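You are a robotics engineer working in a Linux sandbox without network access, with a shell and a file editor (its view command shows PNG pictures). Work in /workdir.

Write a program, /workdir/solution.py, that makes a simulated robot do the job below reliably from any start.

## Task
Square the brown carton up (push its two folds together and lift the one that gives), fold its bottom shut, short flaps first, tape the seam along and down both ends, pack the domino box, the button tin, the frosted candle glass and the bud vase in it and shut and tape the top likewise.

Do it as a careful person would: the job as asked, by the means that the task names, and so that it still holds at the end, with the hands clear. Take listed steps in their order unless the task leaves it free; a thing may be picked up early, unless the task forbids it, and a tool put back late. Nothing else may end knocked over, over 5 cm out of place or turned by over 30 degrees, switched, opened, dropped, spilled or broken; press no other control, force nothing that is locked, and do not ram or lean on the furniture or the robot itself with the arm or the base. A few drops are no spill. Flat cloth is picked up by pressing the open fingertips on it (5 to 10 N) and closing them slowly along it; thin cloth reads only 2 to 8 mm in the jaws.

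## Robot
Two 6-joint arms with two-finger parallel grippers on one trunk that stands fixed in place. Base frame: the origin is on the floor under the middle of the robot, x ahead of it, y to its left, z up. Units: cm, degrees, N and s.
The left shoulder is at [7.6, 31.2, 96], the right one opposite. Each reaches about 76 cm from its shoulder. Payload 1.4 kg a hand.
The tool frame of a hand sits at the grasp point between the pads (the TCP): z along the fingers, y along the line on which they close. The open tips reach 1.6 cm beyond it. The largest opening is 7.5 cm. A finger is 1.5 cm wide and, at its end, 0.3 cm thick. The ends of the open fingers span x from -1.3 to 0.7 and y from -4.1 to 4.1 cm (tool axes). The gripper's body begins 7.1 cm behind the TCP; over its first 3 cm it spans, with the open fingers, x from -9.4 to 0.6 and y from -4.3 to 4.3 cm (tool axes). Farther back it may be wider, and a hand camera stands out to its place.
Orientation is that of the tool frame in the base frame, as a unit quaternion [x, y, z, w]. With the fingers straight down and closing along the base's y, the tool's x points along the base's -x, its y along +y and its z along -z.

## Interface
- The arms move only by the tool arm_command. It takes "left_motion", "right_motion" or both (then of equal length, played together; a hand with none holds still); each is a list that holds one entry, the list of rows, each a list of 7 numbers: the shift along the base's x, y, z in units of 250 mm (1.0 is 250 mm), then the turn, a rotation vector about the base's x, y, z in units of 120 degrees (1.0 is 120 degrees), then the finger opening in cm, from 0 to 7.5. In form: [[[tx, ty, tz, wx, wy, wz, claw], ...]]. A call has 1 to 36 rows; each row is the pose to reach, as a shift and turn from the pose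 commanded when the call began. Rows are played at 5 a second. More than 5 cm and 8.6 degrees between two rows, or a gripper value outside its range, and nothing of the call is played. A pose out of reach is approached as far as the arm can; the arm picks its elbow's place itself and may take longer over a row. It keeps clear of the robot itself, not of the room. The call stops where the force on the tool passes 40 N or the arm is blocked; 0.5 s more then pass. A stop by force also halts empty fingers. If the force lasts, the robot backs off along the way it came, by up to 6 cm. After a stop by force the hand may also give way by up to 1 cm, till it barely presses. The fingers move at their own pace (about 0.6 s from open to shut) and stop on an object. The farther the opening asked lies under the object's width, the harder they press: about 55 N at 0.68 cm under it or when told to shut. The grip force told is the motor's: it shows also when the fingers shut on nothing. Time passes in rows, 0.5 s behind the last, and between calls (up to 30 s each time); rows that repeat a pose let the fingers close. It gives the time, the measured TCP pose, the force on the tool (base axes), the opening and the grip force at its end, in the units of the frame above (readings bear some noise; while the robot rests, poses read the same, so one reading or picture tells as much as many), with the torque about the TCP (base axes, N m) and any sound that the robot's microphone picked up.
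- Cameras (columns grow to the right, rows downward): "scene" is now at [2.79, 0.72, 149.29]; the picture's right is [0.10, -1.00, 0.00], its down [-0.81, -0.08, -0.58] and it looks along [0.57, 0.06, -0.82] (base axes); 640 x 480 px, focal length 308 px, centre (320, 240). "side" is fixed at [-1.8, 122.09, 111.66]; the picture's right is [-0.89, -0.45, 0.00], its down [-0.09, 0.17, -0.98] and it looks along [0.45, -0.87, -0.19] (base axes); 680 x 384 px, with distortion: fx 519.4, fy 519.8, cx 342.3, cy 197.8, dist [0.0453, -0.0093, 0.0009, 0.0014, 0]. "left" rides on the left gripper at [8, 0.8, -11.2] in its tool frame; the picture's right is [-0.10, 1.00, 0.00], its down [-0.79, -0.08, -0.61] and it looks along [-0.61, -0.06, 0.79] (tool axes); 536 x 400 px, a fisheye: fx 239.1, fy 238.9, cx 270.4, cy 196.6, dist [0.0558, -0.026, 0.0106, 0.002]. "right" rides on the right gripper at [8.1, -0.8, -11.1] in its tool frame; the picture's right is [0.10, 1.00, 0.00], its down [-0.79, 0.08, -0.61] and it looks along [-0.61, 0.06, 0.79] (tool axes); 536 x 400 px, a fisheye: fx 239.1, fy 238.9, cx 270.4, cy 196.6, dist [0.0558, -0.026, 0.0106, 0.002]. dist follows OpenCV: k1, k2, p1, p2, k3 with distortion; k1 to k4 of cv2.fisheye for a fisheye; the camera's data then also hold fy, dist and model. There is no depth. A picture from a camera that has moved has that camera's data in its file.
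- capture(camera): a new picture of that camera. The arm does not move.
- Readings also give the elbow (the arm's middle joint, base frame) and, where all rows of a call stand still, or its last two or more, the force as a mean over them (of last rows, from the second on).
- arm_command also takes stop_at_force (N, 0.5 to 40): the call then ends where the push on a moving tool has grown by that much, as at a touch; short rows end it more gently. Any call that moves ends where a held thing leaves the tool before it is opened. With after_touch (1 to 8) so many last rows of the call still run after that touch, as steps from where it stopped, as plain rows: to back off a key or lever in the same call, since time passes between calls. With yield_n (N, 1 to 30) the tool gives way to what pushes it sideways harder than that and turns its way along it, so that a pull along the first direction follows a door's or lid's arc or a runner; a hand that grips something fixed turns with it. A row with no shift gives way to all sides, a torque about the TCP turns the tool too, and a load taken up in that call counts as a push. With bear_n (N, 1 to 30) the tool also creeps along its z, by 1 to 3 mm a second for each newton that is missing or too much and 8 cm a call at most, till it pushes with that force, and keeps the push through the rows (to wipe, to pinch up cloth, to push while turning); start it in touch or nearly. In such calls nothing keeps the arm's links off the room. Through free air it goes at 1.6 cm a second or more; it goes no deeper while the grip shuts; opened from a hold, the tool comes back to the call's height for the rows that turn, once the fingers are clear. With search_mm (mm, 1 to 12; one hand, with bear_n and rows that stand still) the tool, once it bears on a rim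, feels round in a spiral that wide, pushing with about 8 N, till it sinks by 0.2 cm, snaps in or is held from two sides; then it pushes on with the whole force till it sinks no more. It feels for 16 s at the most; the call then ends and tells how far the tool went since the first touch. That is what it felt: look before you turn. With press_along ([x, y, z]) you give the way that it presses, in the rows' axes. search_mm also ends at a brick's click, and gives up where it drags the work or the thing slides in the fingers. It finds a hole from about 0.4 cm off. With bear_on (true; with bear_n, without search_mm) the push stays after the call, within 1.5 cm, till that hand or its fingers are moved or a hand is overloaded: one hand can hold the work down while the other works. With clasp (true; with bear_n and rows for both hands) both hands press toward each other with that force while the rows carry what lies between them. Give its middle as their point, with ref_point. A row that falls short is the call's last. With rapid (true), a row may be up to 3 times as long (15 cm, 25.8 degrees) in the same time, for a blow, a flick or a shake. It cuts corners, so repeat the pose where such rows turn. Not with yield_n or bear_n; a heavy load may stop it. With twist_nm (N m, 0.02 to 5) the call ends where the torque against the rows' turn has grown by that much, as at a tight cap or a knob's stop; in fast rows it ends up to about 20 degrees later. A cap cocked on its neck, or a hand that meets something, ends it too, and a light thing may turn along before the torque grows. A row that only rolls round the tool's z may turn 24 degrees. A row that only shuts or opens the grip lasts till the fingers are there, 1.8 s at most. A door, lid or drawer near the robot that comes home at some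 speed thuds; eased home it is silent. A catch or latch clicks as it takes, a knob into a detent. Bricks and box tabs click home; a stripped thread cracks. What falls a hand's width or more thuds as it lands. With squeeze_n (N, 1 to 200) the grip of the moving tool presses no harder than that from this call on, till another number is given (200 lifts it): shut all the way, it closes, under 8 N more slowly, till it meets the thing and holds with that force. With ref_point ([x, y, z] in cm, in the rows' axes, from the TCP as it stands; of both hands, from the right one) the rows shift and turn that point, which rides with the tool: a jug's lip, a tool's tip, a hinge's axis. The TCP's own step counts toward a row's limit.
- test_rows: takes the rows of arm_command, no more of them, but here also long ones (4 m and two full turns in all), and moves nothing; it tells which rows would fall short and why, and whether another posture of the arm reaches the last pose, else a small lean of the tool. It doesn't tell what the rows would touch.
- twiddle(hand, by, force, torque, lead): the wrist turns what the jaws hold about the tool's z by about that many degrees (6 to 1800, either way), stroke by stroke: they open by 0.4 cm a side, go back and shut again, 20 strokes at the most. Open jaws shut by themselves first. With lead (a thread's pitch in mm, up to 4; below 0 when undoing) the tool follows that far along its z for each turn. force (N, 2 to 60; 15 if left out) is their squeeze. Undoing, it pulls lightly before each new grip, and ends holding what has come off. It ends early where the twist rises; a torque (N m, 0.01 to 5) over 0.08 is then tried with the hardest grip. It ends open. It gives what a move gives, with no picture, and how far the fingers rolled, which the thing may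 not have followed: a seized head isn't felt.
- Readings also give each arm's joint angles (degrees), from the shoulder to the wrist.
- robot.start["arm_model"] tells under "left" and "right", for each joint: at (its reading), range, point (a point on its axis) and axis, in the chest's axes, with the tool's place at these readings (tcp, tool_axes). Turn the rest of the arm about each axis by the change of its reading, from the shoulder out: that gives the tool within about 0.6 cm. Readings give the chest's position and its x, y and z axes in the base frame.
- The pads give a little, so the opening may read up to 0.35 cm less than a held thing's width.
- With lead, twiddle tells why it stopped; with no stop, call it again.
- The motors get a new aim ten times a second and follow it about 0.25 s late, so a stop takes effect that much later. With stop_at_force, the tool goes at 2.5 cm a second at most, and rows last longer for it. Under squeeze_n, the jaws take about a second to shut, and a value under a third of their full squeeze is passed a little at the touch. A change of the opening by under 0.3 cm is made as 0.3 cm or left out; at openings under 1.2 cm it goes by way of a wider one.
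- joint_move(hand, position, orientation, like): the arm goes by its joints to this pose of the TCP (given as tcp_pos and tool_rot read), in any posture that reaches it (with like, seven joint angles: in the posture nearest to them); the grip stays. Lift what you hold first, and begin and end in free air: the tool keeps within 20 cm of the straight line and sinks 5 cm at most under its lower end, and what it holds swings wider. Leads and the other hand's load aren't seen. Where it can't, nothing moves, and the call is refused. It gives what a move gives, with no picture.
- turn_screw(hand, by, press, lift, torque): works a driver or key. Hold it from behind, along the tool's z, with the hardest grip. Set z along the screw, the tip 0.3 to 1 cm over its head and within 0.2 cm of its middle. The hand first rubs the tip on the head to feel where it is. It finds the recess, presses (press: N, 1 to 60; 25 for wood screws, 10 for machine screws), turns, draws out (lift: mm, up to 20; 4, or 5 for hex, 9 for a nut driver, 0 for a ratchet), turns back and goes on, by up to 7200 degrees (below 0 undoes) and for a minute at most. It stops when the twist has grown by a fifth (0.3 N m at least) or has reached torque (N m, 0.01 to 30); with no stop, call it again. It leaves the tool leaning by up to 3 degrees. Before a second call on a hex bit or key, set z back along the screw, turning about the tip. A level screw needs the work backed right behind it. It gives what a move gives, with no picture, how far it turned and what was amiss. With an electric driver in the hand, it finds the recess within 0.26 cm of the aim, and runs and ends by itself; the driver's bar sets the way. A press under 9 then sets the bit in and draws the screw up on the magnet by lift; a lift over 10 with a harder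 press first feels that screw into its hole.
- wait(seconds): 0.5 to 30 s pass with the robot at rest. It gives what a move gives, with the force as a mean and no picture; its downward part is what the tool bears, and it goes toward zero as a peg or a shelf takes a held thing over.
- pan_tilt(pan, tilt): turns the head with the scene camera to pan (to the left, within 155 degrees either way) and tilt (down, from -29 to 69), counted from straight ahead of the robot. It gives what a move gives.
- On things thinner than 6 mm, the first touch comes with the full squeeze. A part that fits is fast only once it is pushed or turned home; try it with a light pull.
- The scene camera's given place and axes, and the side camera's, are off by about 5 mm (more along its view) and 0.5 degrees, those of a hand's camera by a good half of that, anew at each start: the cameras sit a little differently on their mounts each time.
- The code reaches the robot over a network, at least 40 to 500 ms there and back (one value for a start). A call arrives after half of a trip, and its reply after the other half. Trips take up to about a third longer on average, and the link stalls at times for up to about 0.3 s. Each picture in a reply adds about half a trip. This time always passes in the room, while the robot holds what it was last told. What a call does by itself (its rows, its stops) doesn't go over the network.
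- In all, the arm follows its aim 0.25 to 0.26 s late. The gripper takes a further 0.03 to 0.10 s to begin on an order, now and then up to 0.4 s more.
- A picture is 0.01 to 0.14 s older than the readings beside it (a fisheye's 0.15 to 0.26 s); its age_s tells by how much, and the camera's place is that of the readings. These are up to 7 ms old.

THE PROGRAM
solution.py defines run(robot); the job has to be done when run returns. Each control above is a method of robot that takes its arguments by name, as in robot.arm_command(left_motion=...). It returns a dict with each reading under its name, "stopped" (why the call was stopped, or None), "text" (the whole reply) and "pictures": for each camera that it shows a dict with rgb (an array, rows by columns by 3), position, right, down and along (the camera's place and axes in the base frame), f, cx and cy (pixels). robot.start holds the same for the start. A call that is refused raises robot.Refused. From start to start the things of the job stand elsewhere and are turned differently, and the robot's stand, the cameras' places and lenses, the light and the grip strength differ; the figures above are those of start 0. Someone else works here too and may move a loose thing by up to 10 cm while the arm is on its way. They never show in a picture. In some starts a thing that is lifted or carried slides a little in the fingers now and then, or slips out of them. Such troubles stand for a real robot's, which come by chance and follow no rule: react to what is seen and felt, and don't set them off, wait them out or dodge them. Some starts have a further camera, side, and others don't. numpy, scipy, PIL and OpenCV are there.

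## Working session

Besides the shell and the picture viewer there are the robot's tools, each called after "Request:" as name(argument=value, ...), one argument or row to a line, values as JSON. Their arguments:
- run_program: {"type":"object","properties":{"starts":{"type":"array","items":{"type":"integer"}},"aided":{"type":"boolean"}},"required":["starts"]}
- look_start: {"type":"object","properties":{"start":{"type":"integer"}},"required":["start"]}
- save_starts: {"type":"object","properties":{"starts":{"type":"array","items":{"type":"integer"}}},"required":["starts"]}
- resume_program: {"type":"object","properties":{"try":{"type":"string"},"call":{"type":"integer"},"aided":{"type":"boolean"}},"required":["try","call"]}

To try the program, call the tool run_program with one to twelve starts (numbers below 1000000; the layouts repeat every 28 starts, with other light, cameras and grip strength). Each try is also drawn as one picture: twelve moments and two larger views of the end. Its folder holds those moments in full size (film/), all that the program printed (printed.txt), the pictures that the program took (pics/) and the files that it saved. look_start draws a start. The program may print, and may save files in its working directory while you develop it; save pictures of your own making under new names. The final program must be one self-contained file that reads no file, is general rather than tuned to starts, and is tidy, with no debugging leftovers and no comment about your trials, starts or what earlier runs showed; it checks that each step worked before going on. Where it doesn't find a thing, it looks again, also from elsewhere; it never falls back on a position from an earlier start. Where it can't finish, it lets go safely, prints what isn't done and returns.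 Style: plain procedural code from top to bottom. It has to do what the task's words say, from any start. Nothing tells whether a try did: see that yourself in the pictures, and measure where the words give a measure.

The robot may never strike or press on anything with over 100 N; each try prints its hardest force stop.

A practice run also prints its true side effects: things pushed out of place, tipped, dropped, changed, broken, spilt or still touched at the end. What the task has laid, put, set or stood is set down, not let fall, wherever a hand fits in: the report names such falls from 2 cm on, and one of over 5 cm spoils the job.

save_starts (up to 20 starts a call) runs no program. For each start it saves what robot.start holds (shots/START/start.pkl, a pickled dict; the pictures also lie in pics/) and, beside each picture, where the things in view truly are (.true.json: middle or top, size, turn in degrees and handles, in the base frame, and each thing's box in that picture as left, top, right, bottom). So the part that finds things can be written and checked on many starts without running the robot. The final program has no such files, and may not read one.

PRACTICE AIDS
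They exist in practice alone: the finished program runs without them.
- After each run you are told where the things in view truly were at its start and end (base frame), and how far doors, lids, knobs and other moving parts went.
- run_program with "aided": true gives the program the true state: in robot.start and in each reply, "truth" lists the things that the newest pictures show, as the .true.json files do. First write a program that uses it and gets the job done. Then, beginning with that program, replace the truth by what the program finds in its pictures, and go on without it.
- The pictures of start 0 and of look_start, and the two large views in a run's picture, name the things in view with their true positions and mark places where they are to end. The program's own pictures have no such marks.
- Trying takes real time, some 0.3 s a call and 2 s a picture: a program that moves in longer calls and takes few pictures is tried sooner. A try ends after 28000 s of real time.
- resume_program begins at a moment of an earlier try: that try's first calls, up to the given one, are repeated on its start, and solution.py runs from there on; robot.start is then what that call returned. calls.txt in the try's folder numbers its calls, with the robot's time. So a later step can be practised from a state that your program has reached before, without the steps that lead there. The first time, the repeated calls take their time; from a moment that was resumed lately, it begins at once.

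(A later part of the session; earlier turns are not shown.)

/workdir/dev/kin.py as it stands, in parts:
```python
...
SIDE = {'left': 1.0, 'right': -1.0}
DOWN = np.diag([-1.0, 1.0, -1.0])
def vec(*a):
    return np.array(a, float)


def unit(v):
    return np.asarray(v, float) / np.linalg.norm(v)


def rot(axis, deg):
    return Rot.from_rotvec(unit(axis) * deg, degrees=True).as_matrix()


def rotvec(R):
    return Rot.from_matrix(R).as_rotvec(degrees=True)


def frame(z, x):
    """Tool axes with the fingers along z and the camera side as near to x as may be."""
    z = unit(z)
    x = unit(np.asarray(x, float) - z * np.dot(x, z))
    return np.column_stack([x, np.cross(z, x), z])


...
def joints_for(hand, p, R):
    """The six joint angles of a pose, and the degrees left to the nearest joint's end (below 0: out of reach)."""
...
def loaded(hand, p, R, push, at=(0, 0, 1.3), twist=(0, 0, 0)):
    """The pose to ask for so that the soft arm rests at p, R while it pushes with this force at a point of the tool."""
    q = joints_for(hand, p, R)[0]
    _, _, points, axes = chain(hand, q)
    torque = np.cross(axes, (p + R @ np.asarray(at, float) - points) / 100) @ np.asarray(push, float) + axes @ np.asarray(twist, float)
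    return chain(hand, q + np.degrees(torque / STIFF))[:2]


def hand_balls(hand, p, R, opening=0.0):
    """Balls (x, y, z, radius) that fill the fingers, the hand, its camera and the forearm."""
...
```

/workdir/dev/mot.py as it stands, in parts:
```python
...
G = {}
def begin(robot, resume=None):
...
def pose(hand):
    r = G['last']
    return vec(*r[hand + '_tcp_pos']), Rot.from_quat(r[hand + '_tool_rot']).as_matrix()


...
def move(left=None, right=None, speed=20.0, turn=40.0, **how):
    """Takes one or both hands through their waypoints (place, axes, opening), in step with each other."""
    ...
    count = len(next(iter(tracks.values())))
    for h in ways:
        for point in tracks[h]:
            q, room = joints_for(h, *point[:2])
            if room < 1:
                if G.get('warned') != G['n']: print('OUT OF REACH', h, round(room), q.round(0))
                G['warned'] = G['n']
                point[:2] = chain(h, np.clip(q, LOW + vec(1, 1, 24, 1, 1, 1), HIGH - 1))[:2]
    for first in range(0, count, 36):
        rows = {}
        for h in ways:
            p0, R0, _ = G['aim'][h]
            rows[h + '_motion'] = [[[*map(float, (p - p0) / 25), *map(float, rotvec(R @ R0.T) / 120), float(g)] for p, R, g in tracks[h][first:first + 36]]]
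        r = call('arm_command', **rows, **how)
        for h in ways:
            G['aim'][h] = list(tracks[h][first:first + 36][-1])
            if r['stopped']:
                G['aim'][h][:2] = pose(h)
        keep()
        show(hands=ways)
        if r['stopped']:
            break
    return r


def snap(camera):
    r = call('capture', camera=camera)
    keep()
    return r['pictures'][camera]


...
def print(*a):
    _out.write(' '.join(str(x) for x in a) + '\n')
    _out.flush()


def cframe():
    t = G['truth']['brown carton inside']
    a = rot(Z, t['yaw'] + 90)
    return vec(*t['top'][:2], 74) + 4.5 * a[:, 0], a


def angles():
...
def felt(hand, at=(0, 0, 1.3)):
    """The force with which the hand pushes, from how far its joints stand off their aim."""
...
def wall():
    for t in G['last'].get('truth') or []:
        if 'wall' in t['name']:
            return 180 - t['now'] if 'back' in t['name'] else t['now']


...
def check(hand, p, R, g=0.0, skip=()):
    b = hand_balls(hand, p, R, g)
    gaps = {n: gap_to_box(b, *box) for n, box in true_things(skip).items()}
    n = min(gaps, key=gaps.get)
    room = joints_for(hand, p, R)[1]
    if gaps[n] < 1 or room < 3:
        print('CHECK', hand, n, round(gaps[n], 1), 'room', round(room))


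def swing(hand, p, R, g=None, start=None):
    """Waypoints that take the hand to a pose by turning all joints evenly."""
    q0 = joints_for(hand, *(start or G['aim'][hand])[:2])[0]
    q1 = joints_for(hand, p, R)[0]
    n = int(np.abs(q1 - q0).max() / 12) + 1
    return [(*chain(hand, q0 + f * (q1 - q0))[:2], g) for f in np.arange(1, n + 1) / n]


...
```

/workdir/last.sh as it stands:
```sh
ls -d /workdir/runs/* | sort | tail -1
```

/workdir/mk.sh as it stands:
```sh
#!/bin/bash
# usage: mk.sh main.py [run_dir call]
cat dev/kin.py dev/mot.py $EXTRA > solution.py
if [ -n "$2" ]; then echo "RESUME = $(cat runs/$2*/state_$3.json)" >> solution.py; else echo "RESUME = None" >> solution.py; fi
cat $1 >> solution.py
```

```bash
cd /workdir && grep '^#51\|^#54' runs/023_start3/log.txt | cut -c90-600; cat > dev/e9.py <<'EOF'
def run(robot):
    begin(robot)
    for h in ('left',):
        p0, R0 = pose(h)
        s = SIDE[h]
        for name, R in (('down', DOWN), ('45fwd', frame(vec(1, 0, -1), Y)), ('rad35', frame(vec(0.4, -0.8, -0.45), vec(-0.9, -0.4, 0))), ('rad35b', frame(vec(0.4, -0.8, -0.45), vec(0.9, 0.4, 0))), ('hor', frame(vec(1, -0.6, 0), -Z))):
            for z in (78, 83, 88, 93):
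                out = []
                for x in range(40, 10, -2):
                    p = vec(x, 5, z)
                    if joints_for(h, p, R)[1] < 1:
                        out.append('j'); continue
                    way = [(vec(40, 20, 98), DOWN)] + [w[:2] for w in swing(h, vec(42, 5, 96), R, start=(vec(40, 20, 98), DOWN))] + [(vec(42, 5, z), R), (p, R)]
                    rows = [[*map(float, (q - p0) / 25), *map(float, rotvec(S @ R0.T) / 120), 0.0] for q, S in way]
                    t = robot.test_rows(left_motion=[rows])['text']
                    ok = 'short' not in t or 'no row' in t.lower()
                    out.append('.' if ok else 'X')
                    if x == 40 and z == 93 and name == 'down': print(t[:300])
                    if not ok:
                        b = hand_balls(h, p, R); k = np.argmin(np.hypot(np.maximum(b[:, 0] - 16, 0), np.maximum(b[:, 2] - 89, 0)) - b[:, 3])
                        out.append('x=%d %s %s' % (x, b[k].round(1), t[:150] if z == 78 else '')); break
                print(name, z, ''.join(out))
EOF
./mk.sh dev/e9.py
```

```text
 ["left hand out of reach, approached as far as the arm can: row 7 (row 7: the arm would meet the robot's body; short by 1.0 cm and 0.0 degrees)"]
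left hand out of reach, approached as far as the arm can: row 1 (row 1: the arm would meet the robot's body; short by 0.5 cm and 0.0 degrees)"]
```

Request:
run_program(
  starts=[2],
  aided=true,
)

```text
start 2: the program ran to its end; ended at 11 s after 91 calls; force stops 0; side effects: none; picture: runs/024_start2/film.png
truly, at the start (base frame, cm): brown carton middle [45.9, 0.6, 74.2], turned -94.0 degrees; domino box middle [76.9, 38.0, 75.7], turned -177.0 degrees; brown carton inside top [41.4, 0.9, 81.8], turned -94.0 degrees; button tin middle [66.2, 24.9, 75.7], turned 152.0 degrees; frosted candle glass middle [71.4, -9.8, 77.2], turned 155.0 degrees; bud vase middle [73.3, -26.9, 77.6], turned -66.0 degrees; brown carton back bottom flap middle [35.9, -13.7, 75.1], turned to 0.0 degrees (shut 90.0, open 0.0); brown carton right bottom flap middle [36.0, -17.3, 74.4], turned to -0.0 degrees (shut 90.0, open 0.0); brown carton back wall middle [44.7, -14.4, 75.1], turned to 178.0 degrees (shut 90.0, open 0.0); short shaker middle [42.5, 40.0, 76.7], turned -101.0 degrees; brown carton front bottom flap middle [37.0, 1.2, 74.2], turned to 0.0 degrees (shut 90.0, open 0.0); brown carton left bottom flap middle [37.6, 4.7, 74.8], turned to 0.0 degrees (shut 90.0, open 0.0); brown carton back top flap middle [53.6, -15.0, 75.1], turned to 0.0 degrees (shut 90.0, open 0.0); brown carton left wall middle [46.1, 4.1, 74.8], turned to 2.0 degrees (shut 90.0, open 0.0); tall shaker middle [46.5, 26.0, 78.7], turned -81.0 degrees; brown carton front top flap middle [54.7, -0.1, 74.2], turned to 0.0 degrees (shut 90.0, open 0.0)
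truly, at the end (base frame, cm): brown carton middle [45.9, 0.6, 74.2], turned -94.0 degrees; domino box middle [76.9, 38.0, 75.7], turned -177.0 degrees; brown carton inside top [41.4, 0.9, 81.8], turned -94.0 degrees; button tin middle [66.2, 24.9, 75.7], turned 152.0 degrees; frosted candle glass middle [71.4, -9.8, 77.2], turned 155.0 degrees; bud vase middle [73.3, -26.9, 77.6], turned -66.0 degrees; brown carton back bottom flap middle [35.9, -13.7, 75.1], turned to 0.0 degrees (shut 90.0, open 0.0); brown carton right bottom flap middle [36.0, -17.3, 74.4], turned to -0.0 degrees (shut 90.0, open 0.0); brown carton back wall middle [44.7, -14.4, 75.1], turned to 178.0 degrees (shut 90.0, open 0.0); short shaker middle [42.5, 40.0, 76.7], turned -101.0 degrees; brown carton front bottom flap middle [37.0, 1.2, 74.2], turned to 0.0 degrees (shut 90.0, open 0.0); brown carton left bottom flap middle [37.6, 4.7, 74.8], turned to 0.0 degrees (shut 90.0, open 0.0); brown carton back top flap middle [53.6, -15.0, 75.1], turned to 0.0 degrees (shut 90.0, open 0.0); brown carton left wall middle [46.1, 4.1, 74.8], turned to 2.0 degrees (shut 90.0, open 0.0); tall shaker middle [46.5, 26.0, 78.7], turned -81.0 degrees; brown carton front top flap middle [54.7, -0.1, 74.2], turned to 0.0 degrees (shut 90.0, open 0.0)
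truly, parts that move: brown carton back bottom flap turns from 90 (shut) to 0 (open) degrees: 0 at the start, 0 to 0 on the way, 0 at the end; brown carton right bottom flap turns from 90 (shut) to 0 (open) degrees: -0 at the start, -0 to -0 on the way, -0 at the end; brown carton back wall turns from 90 (shut) to 0 (open) degrees: 178 at the start, 178 to 178 on the way, 178 at the end; brown carton front bottom flap turns from 90 (shut) to 0 (open) degrees: 0 at the start, 0 to 0 on the way, 0 at the end; brown carton left bottom flap turns from 90 (shut) to 0 (open) degrees: 0 at the start, 0 to 0 on the way, 0 at the end; brown carton back top flap turns from 90 (shut) to 0 (open) degrees: 0 at the start, 0 to 0 on the way, 0 at the end; brown carton left wall turns from 90 (shut) to 0 (open) degrees: 2 at the start, 2 to 2 on the way, 2 at the end; brown carton front top flap turns from 90 (shut) to 0 (open) degrees: 0 at the start, 0 to 0 on the way, 0 at the end
```

```bash
cd /workdir && cat $(bash last.sh)/log.txt | cut -c1-260
```

```text
down 78 Xx=40 [31.6  5.8 89.8  1.7] left hand would fall short: row 3, 4, 5 (row 3: joint 4 at its end (1 is at the shoulder); short by 1.8 cm and 0.0 degrees; another posture of the arm
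down 83 Xx=40 [31.6  5.8 94.8  1.7] 
down 88 Xx=40 [31.6  5.8 99.8  1.7] 
left hand would fall short: row 3, 4, 5 (row 3: joint 4 at its end (1 is at the shoulder); short by 1.8 cm and 0.0 degrees; another posture of the arm reaches the last pose)
down 93 Xx=40 [ 31.6   5.8 104.8   1.7] 
45fwd 78 Xx=40 [25.9  3.6 96.1  4. ] left hand would fall short: row 8, 9 (row 8: the arm would meet the other arm; short by 12.1 cm and 0.0 degrees; another posture of the arm reaches th
45fwd 83 Xx=40 [27.6  0.6 95.4  3. ] 
45fwd 88 Xx=40 [ 27.6   0.6 100.4   3. ] 
45fwd 93 .............Xx=14 [14.8  5.4 91.9  0.2] 
rad35 78 .....Xx=30 [17.6 11.1 82.4  1.7] left hand would fall short: row 11 (row 11: the arm would meet the robot's body; short by 0.7 cm and 0.0 degrees; no clear posture reaches the last po
rad35 83 .........jjjjjj
rad35 88 .........jjjjjj
rad35 93 ............jjj
rad35b 78 ...jjjjjjjjjjjj
rad35b 83 ......Xx=28 [17.1 17.1 90.8  3. ] 
rad35b 88 ......Xx=28 [16.4  9.1 88.3  1. ] 
rad35b 93 ...............
hor 78 jjjjjjjjjjjjjjj
hor 83 jjjjjjjjjjjjjjj
hor 88 jjjjjjjjjjjjjjj
hor 93 ..jjjjjjjjjjjjj
```

```bash
cd /workdir
python3 - <<'EOF'
s=open('/workdir/dev/mot.py').read()
s=s.replace("""    for first in range(0, count, 36):
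        rows = {}""","""    for first in range(0, count, 36):
        rows = {}""")
s=s.replace("""            if r['stopped']:
                G['aim'][h][:2] = pose(h)""","""            if r['stopped'] or h + ' hand out of reach' in r['text']:
                G['aim'][h][:2] = pose(h)""")
s=s.replace("""    room = joints_for(hand, p, R)[1]
    if gaps[n] < 1 or room < 3:
        print('CHECK', hand, n, round(gaps[n], 1), 'room', round(room))""","""    room = joints_for(hand, p, R)[1]
    body = (np.maximum(b[:, 0] - 16.5, b[:, 2] - 91.5) - b[:, 3]).min()
    if gaps[n] < 1 or room < 3 or body < 0:
        print('CHECK', hand, n, round(gaps[n], 1), 'room', round(room), 'body', round(body, 1))""")
open('/workdir/dev/mot.py','w').write(s)
EOF
cat > dev/st1.py <<'EOF'
def tipped(R, tip):
    return tip - 1.5 * R[:, 2]


def square():
    c, A = cframe()
    W = lambda x, y, z: c + A @ vec(x, y, z)
    RL = A @ rot(X, -28) @ DOWN
    RR = A @ rot(X, 28) @ DOWN
    TL = lambda y, z: tipped(RL, W(-1, y, z))
    TR = lambda y, z: tipped(RR, W(-1, y, z))
    check('left', TL(12.2, 0), RL); check('right', TR(-27.2, 0), RR)
    move(left=[(TL(12.2, 16), RL, 0), (TL(12.2, 2.5), RL, 0)], right=[(TR(-27.2, 16), RR, 0), (TR(-27.2, 2.5), RR, 0)])
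    move(left=(TL(12.2, -1), RL, 0), right=(TR(-27.2, -1), RR, 0), speed=3)
    zl = pose('left')[0][2]
    move(left=(TL(10, -0.8), RL, 0), right=(TR(-25, -0.3), RR, 0), speed=3)
    pl, pr = pose('left')[0], pose('right')[0]
    pl[2] = zl
    for F, lift in ((20, 0), (25, 0), (25, 1.5), (25, 3), (25, 4)):
        r = move(left=(*loaded('left', pl, RL, A @ vec(0, -F, -3)), 0), right=(*loaded('right', pr + lift * Z, RR, A @ vec(0, F, 0)), 0), speed=8)
        angles()
        if r['stopped'] or wall() > 5: break
    c, A = cframe()
    pl, pr = pose('left')[0], pose('right')[0]
    arc = lambda a, r=15: W(0, -11 - r * np.cos(np.radians(a)), r * np.sin(np.radians(a)))
    off = pr - arc(wall())
    pairs = ((20, 12), (30, 8), (40, 6), (55, 5), (70, 5), (80, 5))
    move(left=[(*loaded('left', pl, RL, -F * A[:, 1] - 2 * Z), 0) for a, F in pairs], right=[(*loaded('right', arc(a) + off, RR, F * unit(W(0, 11, 0) - arc(a))), 0) for a, F in pairs], speed=8)
    angles()
    move(right=[(*loaded('right', arc(86) + off, RR, A @ vec(0, 3, -8)), 0)], speed=8)
    move(left=(pl + A @ vec(0, 2, 1), RL, 0), speed=4)
    move(right=[(*loaded('right', arc(90) + off, RR, A @ vec(0, 3, -14)), 0)], left=(pl + A @ vec(0, 4, 13), RL, 0), speed=12); angles()


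def lock(top=75):
    c, A = cframe()
    W = lambda x, y, z: c + A @ vec(x, y, z)
    z = A @ unit(vec(0.45, -0.7, -0.55))
    R = frame(z, np.cross(Z, z))
    tip = lambda a, r=5.0: tipped(R, W(-4.7 - r * np.cos(np.radians(a)) - 0.5 * np.sin(np.radians(a)), 10.65 - r * np.sin(np.radians(a)) + 0.6 * np.cos(np.radians(a)), 8.5))
    for a in (-25, top):
        check('left', tip(a), R)
    move(left=swing('left', tip(-35) + 6 * Z, R, 0))
    move(left=(tip(-25), R, 0), speed=8); angles()
    for a0, a1 in ((-25, 30), (30, 60), (60, top)):
        move(left=[(*loaded('left', tip(a), R, 2 * A @ vec(np.sin(np.radians(a)), -np.cos(np.radians(a)), 0)), 0) for a in np.linspace(a0, a1, 4)], speed=5); angles(); print(felt('left').round(1))
    move(left=[(tip(a), R, 0) for a in np.linspace(top, -25, 6)], speed=8); angles()
    pr, RR = pose('right')
    move(right=(pr + vec(0, -3, 2), RR, 0), speed=3); angles()
EOF
cat > dev/e9.py <<'EOF'
def run(robot):
    begin(robot)
    snap('scene')
    square()
    lock(90)
    snap('scene'); angles()
EOF
EXTRA=dev/st1.py ./mk.sh dev/e9.py
```

```text
(no output)
```

Request:
run_program(
  starts=[2],
  aided=true,
)

```text
start 2: the program ran to its end; ended at 41 s after 21 calls; force stops 0; side effects: none; picture: runs/025_start2/film.png
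truly, at the start (base frame, cm): brown carton middle [45.9, 0.6, 74.2], turned -94.0 degrees; domino box middle [76.9, 38.0, 75.7], turned -177.0 degrees; brown carton inside top [41.4, 0.9, 81.8], turned -94.0 degrees; button tin middle [66.2, 24.9, 75.7], turned 152.0 degrees; frosted candle glass middle [71.4, -9.8, 77.2], turned 155.0 degrees; bud vase middle [73.3, -26.9, 77.6], turned -66.0 degrees; brown carton back bottom flap middle [35.9, -13.7, 75.1], turned to 0.0 degrees (shut 90.0, open 0.0); brown carton right bottom flap middle [36.0, -17.3, 74.4], turned to -0.0 degrees (shut 90.0, open 0.0); brown carton back wall middle [44.7, -14.4, 75.1], turned to 178.0 degrees (shut 90.0, open 0.0); short shaker middle [42.5, 40.0, 76.7], turned -101.0 degrees; brown carton front bottom flap middle [37.0, 1.2, 74.2], turned to 0.0 degrees (shut 90.0, open 0.0); brown carton left bottom flap middle [37.6, 4.7, 74.8], turned to 0.0 degrees (shut 90.0, open 0.0); brown carton back top flap middle [53.6, -15.0, 75.1], turned to 0.0 degrees (shut 90.0, open 0.0); brown carton left wall middle [46.1, 4.1, 74.8], turned to 2.0 degrees (shut 90.0, open 0.0); tall shaker middle [46.5, 26.0, 78.7], turned -81.0 degrees; brown carton front top flap middle [54.7, -0.1, 74.2], turned to 0.0 degrees (shut 90.0, open 0.0)
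truly, at the end (base frame, cm): brown carton middle [43.9, 13.1, 74.2], turned -94.0 degrees; domino box middle [76.9, 38.0, 75.7], turned -177.0 degrees; brown carton inside top [39.4, 13.4, 81.8], turned -94.0 degrees; button tin middle [66.2, 24.9, 75.7], turned 152.0 degrees; frosted candle glass middle [71.4, -9.8, 77.2], turned 155.0 degrees; bud vase middle [73.3, -26.9, 77.6], turned -66.0 degrees; tall shaker middle [45.9, 29.5, 78.7], turned -80.0 degrees; brown carton left bottom flap middle [35.6, 17.2, 74.8], turned to 0.3 degrees (shut 90.0, open 0.0); brown carton left wall middle [44.1, 16.6, 74.8], turned to 2.0 degrees (shut 90.0, open 0.0); brown carton front bottom flap middle [35.0, 13.7, 74.2], turned to 0.1 degrees (shut 90.0, open 0.0); short shaker middle [42.5, 40.0, 76.7], turned -101.0 degrees; brown carton right wall middle [42.6, -5.4, 74.4], turned to 2.0 degrees (shut 90.0, open 0.0); brown carton back wall middle [42.8, -1.8, 75.1], turned to 178.0 degrees (shut 90.0, open 0.0); brown carton left top flap middle [52.6, 16.0, 74.9], turned to -0.5 degrees (shut 90.0, open 0.0); brown carton right bottom flap middle [34.1, -4.8, 74.4], turned to 0.1 degrees (shut 90.0, open 0.0); brown carton back top flap middle [51.7, -2.5, 75.1], turned to -0.4 degrees (shut 90.0, open 0.0)
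truly, parts that move: brown carton back bottom flap turns from 90 (shut) to 0 (open) degrees: 0 at the start, 0 to 0.2 on the way, 0.2 at the end; brown carton right bottom flap turns from 90 (shut) to 0 (open) degrees: -0 at the start, -0 to 0.1 on the way, 0.1 at the end; brown carton back wall turns from 90 (shut) to 0 (open) degrees: 178 at the start, 178 to 178 on the way, 178 at the end; brown carton front bottom flap turns from 90 (shut) to 0 (open) degrees: 0 at the start, 0 to 0.1 on the way, 0.1 at the end; brown carton left bottom flap turns from 90 (shut) to 0 (open) degrees: 0 at the start, 0 to 0.3 on the way, 0.3 at the end; brown carton back top flap turns from 90 (shut) to 0 (open) degrees: 0 at the start, -0.4 to 0 on the way, -0.4 at the end; brown carton left wall turns from 90 (shut) to 0 (open) degrees: 2 at the start, 2 to 2 on the way, 2 at the end; brown carton front top flap turns from 90 (shut) to 0 (open) degrees: 0 at the start, 0 to 0.8 on the way, 0.8 at the end
```

```bash
cd /workdir && cat $(bash last.sh)/log.txt | cut -c1-170
```

```text
CHECK left tall shaker 0.8 room 48 body 13.1
#2  t=3.8 | L p[45.5 13.9 78.4] e[-0.3  0.4  0.6] r[ 1.  0. -0.] F[0. 1. 0.] g0.00/38 | R p[ 42.8 -27.3  78.7] e[-0.2 -0.1  0.9] r[-1.  1. -1.] F[-0. -1.  1.] g0.00/38  
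#3  t=5.6 | L p[46.3 13.7 75.6] e[0.5 0.2 1.3] r[ 0. -2. -0.] F[-1.  0.  4.] g0.00/38 | R p[ 43.5 -27.4  75.3] e[ 0.6 -0.2  1. ] r[-1. -1. -0.] F[-1. -0.  3.] g0.00/38  
#4  t=7.1 | L p[46.3 13.1 75.6] e[0.7 1.8 1.1] r[ 1. -1.  1.] F[-3.  4.  3.] g0.00/38 | R p[ 43.6 -26.5  75.4] e[ 0.5 -1.5  0.3] r[-2. -1. -0.] F[ 4. -5.  2.] g0.00/38  
#5  t=8.7 | L p[46.1 11.8 75.8] e[ 1.7  6.8 -2.5] r[16. -3.  4.] F[-5. 16.  3.] g0.00/37 | R p[ 43.3 -25.4  75.8] e[ 0.6 -6.9 -2.9] r[-18.  -3.  -1.] F[ -6. -15.   1.] g0
      wall 2.0 bot FBLR 0 0 0 -0 top 0 0 0 - C [45.9, 0.6, 74.3] -94.0 0 I [41.5, 1.0, 82.0] -94.0
#6  t=9.7 | L p[46.  11.7 75.8] e[ 2.4  8.6 -3.6] r[20. -5.  5.] F[-5. 21.  2.] g0.00/37 | R p[ 43.4 -25.3  75.8] e[ 1.  -8.5 -3.9] r[-22.  -4.  -1.] F[ -5. -18.   1.] g0
      wall 2.0 bot FBLR 0 0 0 -0 top 0 0 0 - C [45.9, 0.6, 74.3] -94.0 0 I [41.5, 1.0, 82.0] -94.0
#7  t=10.5 | L p[45.9 11.7 75.8] e[ 2.3  8.6 -3.6] r[20. -4.  5.] F[-4. 21.  1.] g0.00/38 | R p[ 43.3 -25.2  76.1] e[ 0.9 -8.5 -5.2] r[-22.  -3.  -1.] F[ -2. -20.  -2.] g
      wall 2.0 bot FBLR 0 0 0 -0 top 0 0 -0 - C [45.8, 0.6, 74.3] -94.0 1 I [41.4, 1.0, 82.1] -94.0
#8  t=11.3 | L p[45.9 11.7 75.8] e[ 2.3  8.6 -3.6] r[20. -4.  5.] F[-4. 20.  2.] g0.00/37 | R p[ 43.  -25.2  77.4] e[ 0.7 -8.4 -5.3] r[-22.  -3.  -1.] F[ -1. -20.  -1.] g
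      wall 2.0 bot FBLR 0 0 0 -0 top 1 0 -0 - C [45.7, 0.7, 74.7] -95.0 3 I [41.4, 1.4, 82.4] -95.0
#9  t=12.2 | L p[45.9 11.7 75.8] e[ 2.3  8.6 -3.6] r[20. -4.  5.] F[-3. 21.  2.] g0.00/38 | R p[ 43.  -25.1  78.6] e[ 0.6 -8.3 -5.1] r[-21.  -2.  -1.] F[ -1. -20.  -0.] g
      wall 2.0 bot FBLR 0 0 0 -0 top 1 0 -0 - C [45.7, 0.7, 75.1] -95.0 5 I [41.4, 1.7, 82.8] -95.0
#10  t=15.8 | L p[46.1 12.4 75.7] e[ 0.7  2.7 -0.3] r[ 4. -1.  2.] F[-1.  8.  3.] g0.00/37 | R p[ 43.9 -20.6  92.2] e[-0.1 -9.2 -0.5] r[-16.  -0.  -2.] F[ -5. -24.   8.] 
      wall 2.0 bot FBLR 0 0 0 -0 top 1 0 -0 - C [46.0, 2.0, 79.1] -94.0 26 I [41.7, 5.7, 86.0] -94.0
#11  t=17.0 | R p[ 43.8 -20.7  91.3] e[-0.1 -9.5  0.6] r[-17.  -1.  -1.] F[ -6. -24.   9.] g0.00/37  
#12  t=19.0 | L p[46.4 15.5 75.7] e[ 0.3  1.8 -1.1] r[3. 0. 1.] F[1. 4. 0.] g0.00/37  
#13  t=20.9 | L p[47.  20.5 85.8] e[ 0.8  4.8 -3.1] r[10. -0.  1.] F[ 1. 10. -3.] g0.00/38 | R p[ 43.5 -16.2  88.6] e[-0.1 -5.   0. ] r[-9.  0. -1.] F[ -2. -12.   2.] g0.
      wall 2.0 bot FBLR 0 0 0 -0 top 0 0 -0 - C [46.5, 9.3, 84.9] -96.0 5 I [42.4, 10.4, 92.8] -96.0
CHECK left tall shaker 4.9 room -40 body 5.8
CHECK left tall shaker 5.4 room -13 body 6.4
OUT OF REACH left 0 [  -9.   13.  125.   29.   42. -118.]
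#14  t=27.1 | L p[37.4 26.9 86.3] e[-0.1  0.1 -0.5] r[0. 2. 0.] F[ 3.  1. -1.] g0.00/38  ['heard: thud']
OUT OF REACH left -6 [ -15.    3.  145.   14.   35. -124.]
#15  t=28.9 | L p[36.8 26.4 81.1] e[-0.3  0.2  0.2] r[0. 1. 0.] F[-0.  1.  2.] g0.00/38  
      wall 2.0 bot FBLR 0 0 0 0 top - -0 -0 - C [43.9, 13.1, 74.2] -94.0 0 I [39.4, 13.4, 81.8] -94.0
OUT OF REACH left -7 [ -14.   14.  151.   -3.   35. -125.]
#16  t=31.7 | L p[37.2 20.6 82.1] e[-0.2 -0.2 -0.2] r[-1.  1. -0.] F[ 2.  2. -1.] g0.00/38  
      wall 2.0 bot FBLR 0 0 0 0 top 1 -0 -0 - C [43.9, 13.1, 74.2] -94.0 0 I [39.4, 13.4, 81.8] -94.0
[-0.4  1.9  1.3]
OUT OF REACH left -5 [  -2.   12.  157.  -22.   39. -123.]
#17  t=33.8 | L p[39.  18.8 82.9] e[-0.7  0.  -0.1] r[-1.  2. -0.] F[-2.  0.  3.] g0.00/38  
      wall 2.0 bot FBLR 0 0 0 0 top 1 -0 -0 - C [43.9, 13.1, 74.2] -94.0 0 I [39.4, 13.4, 81.8] -94.0
[ 6.2 -4.7 -5.4]
OUT OF REACH left -5 [   3.   15.  155.  -28.   43. -123.]
#18  t=35.7 | L p[41.8 17.9 83.2] e[-0.6  0.1 -0. ] r[-1.  1. -0.] F[-2.  0.  2.] g0.00/38  
      wall 2.0 bot FBLR 0 0 0 0 top 1 -0 -0 - C [43.9, 13.1, 74.2] -94.0 0 I [39.4, 13.4, 81.8] -94.0
[ 5.5 -4.1 -4.8]
OUT OF REACH left -6 [   5.   18.  150.  -28.   45. -124.]
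#19  t=38.9 | L p[37.1 26.2 80.9] e[ 0.   0.  -0.1] r[ 1. -1. -0.] F[-2. -3.  2.] g0.00/38  
      wall 2.0 bot FBLR 0 0 0 0 top - -0 -0 - C [43.9, 13.1, 74.2] -94.0 0 I [39.4, 13.4, 81.8] -94.0
#20  t=41.2 | R p[ 43.3 -14.6  89.5] e[-0.3 -0.  -1.5] r[-1.  2. -1.] F[ 0.  0. -4.] g0.00/38  
      wall 2.0 bot FBLR 0 0 0 0 top - -0 -0 - C [43.9, 13.1, 74.2] -94.0 0 I [39.4, 13.4, 81.8] -94.0
      wall 2.0 bot FBLR 0 0 0 0 top - -0 -0 - C [43.9, 13.1, 74.2] -94.0 0 I [39.4, 13.4, 81.8] -94.0
```

```bash
cd /workdir; ls; ls dev runs
```

```text
dev
last.sh
mk.sh
mont.py
pics
runs
shots
solution.py
start0
tl.py
v
vw.py
dev:
cam.py
e1.py
e2.py
e3.py
e4.py
e5.py
e6.py
e7.py
e8.py
e9.py
gun0.py
kin.py
map1.py
mot.py
st1.py

runs:
003_start3
004_start3
005_start3
006_start2
007_start2
008_start2
009_start2
010_start2
011_start6
012_start3
013_start3
014_start3
015_start3
016_start3
017_start3
018_start3
019_start3
020_start3
021_start3
022_start3
023_start3
024_start2
025_start2
```

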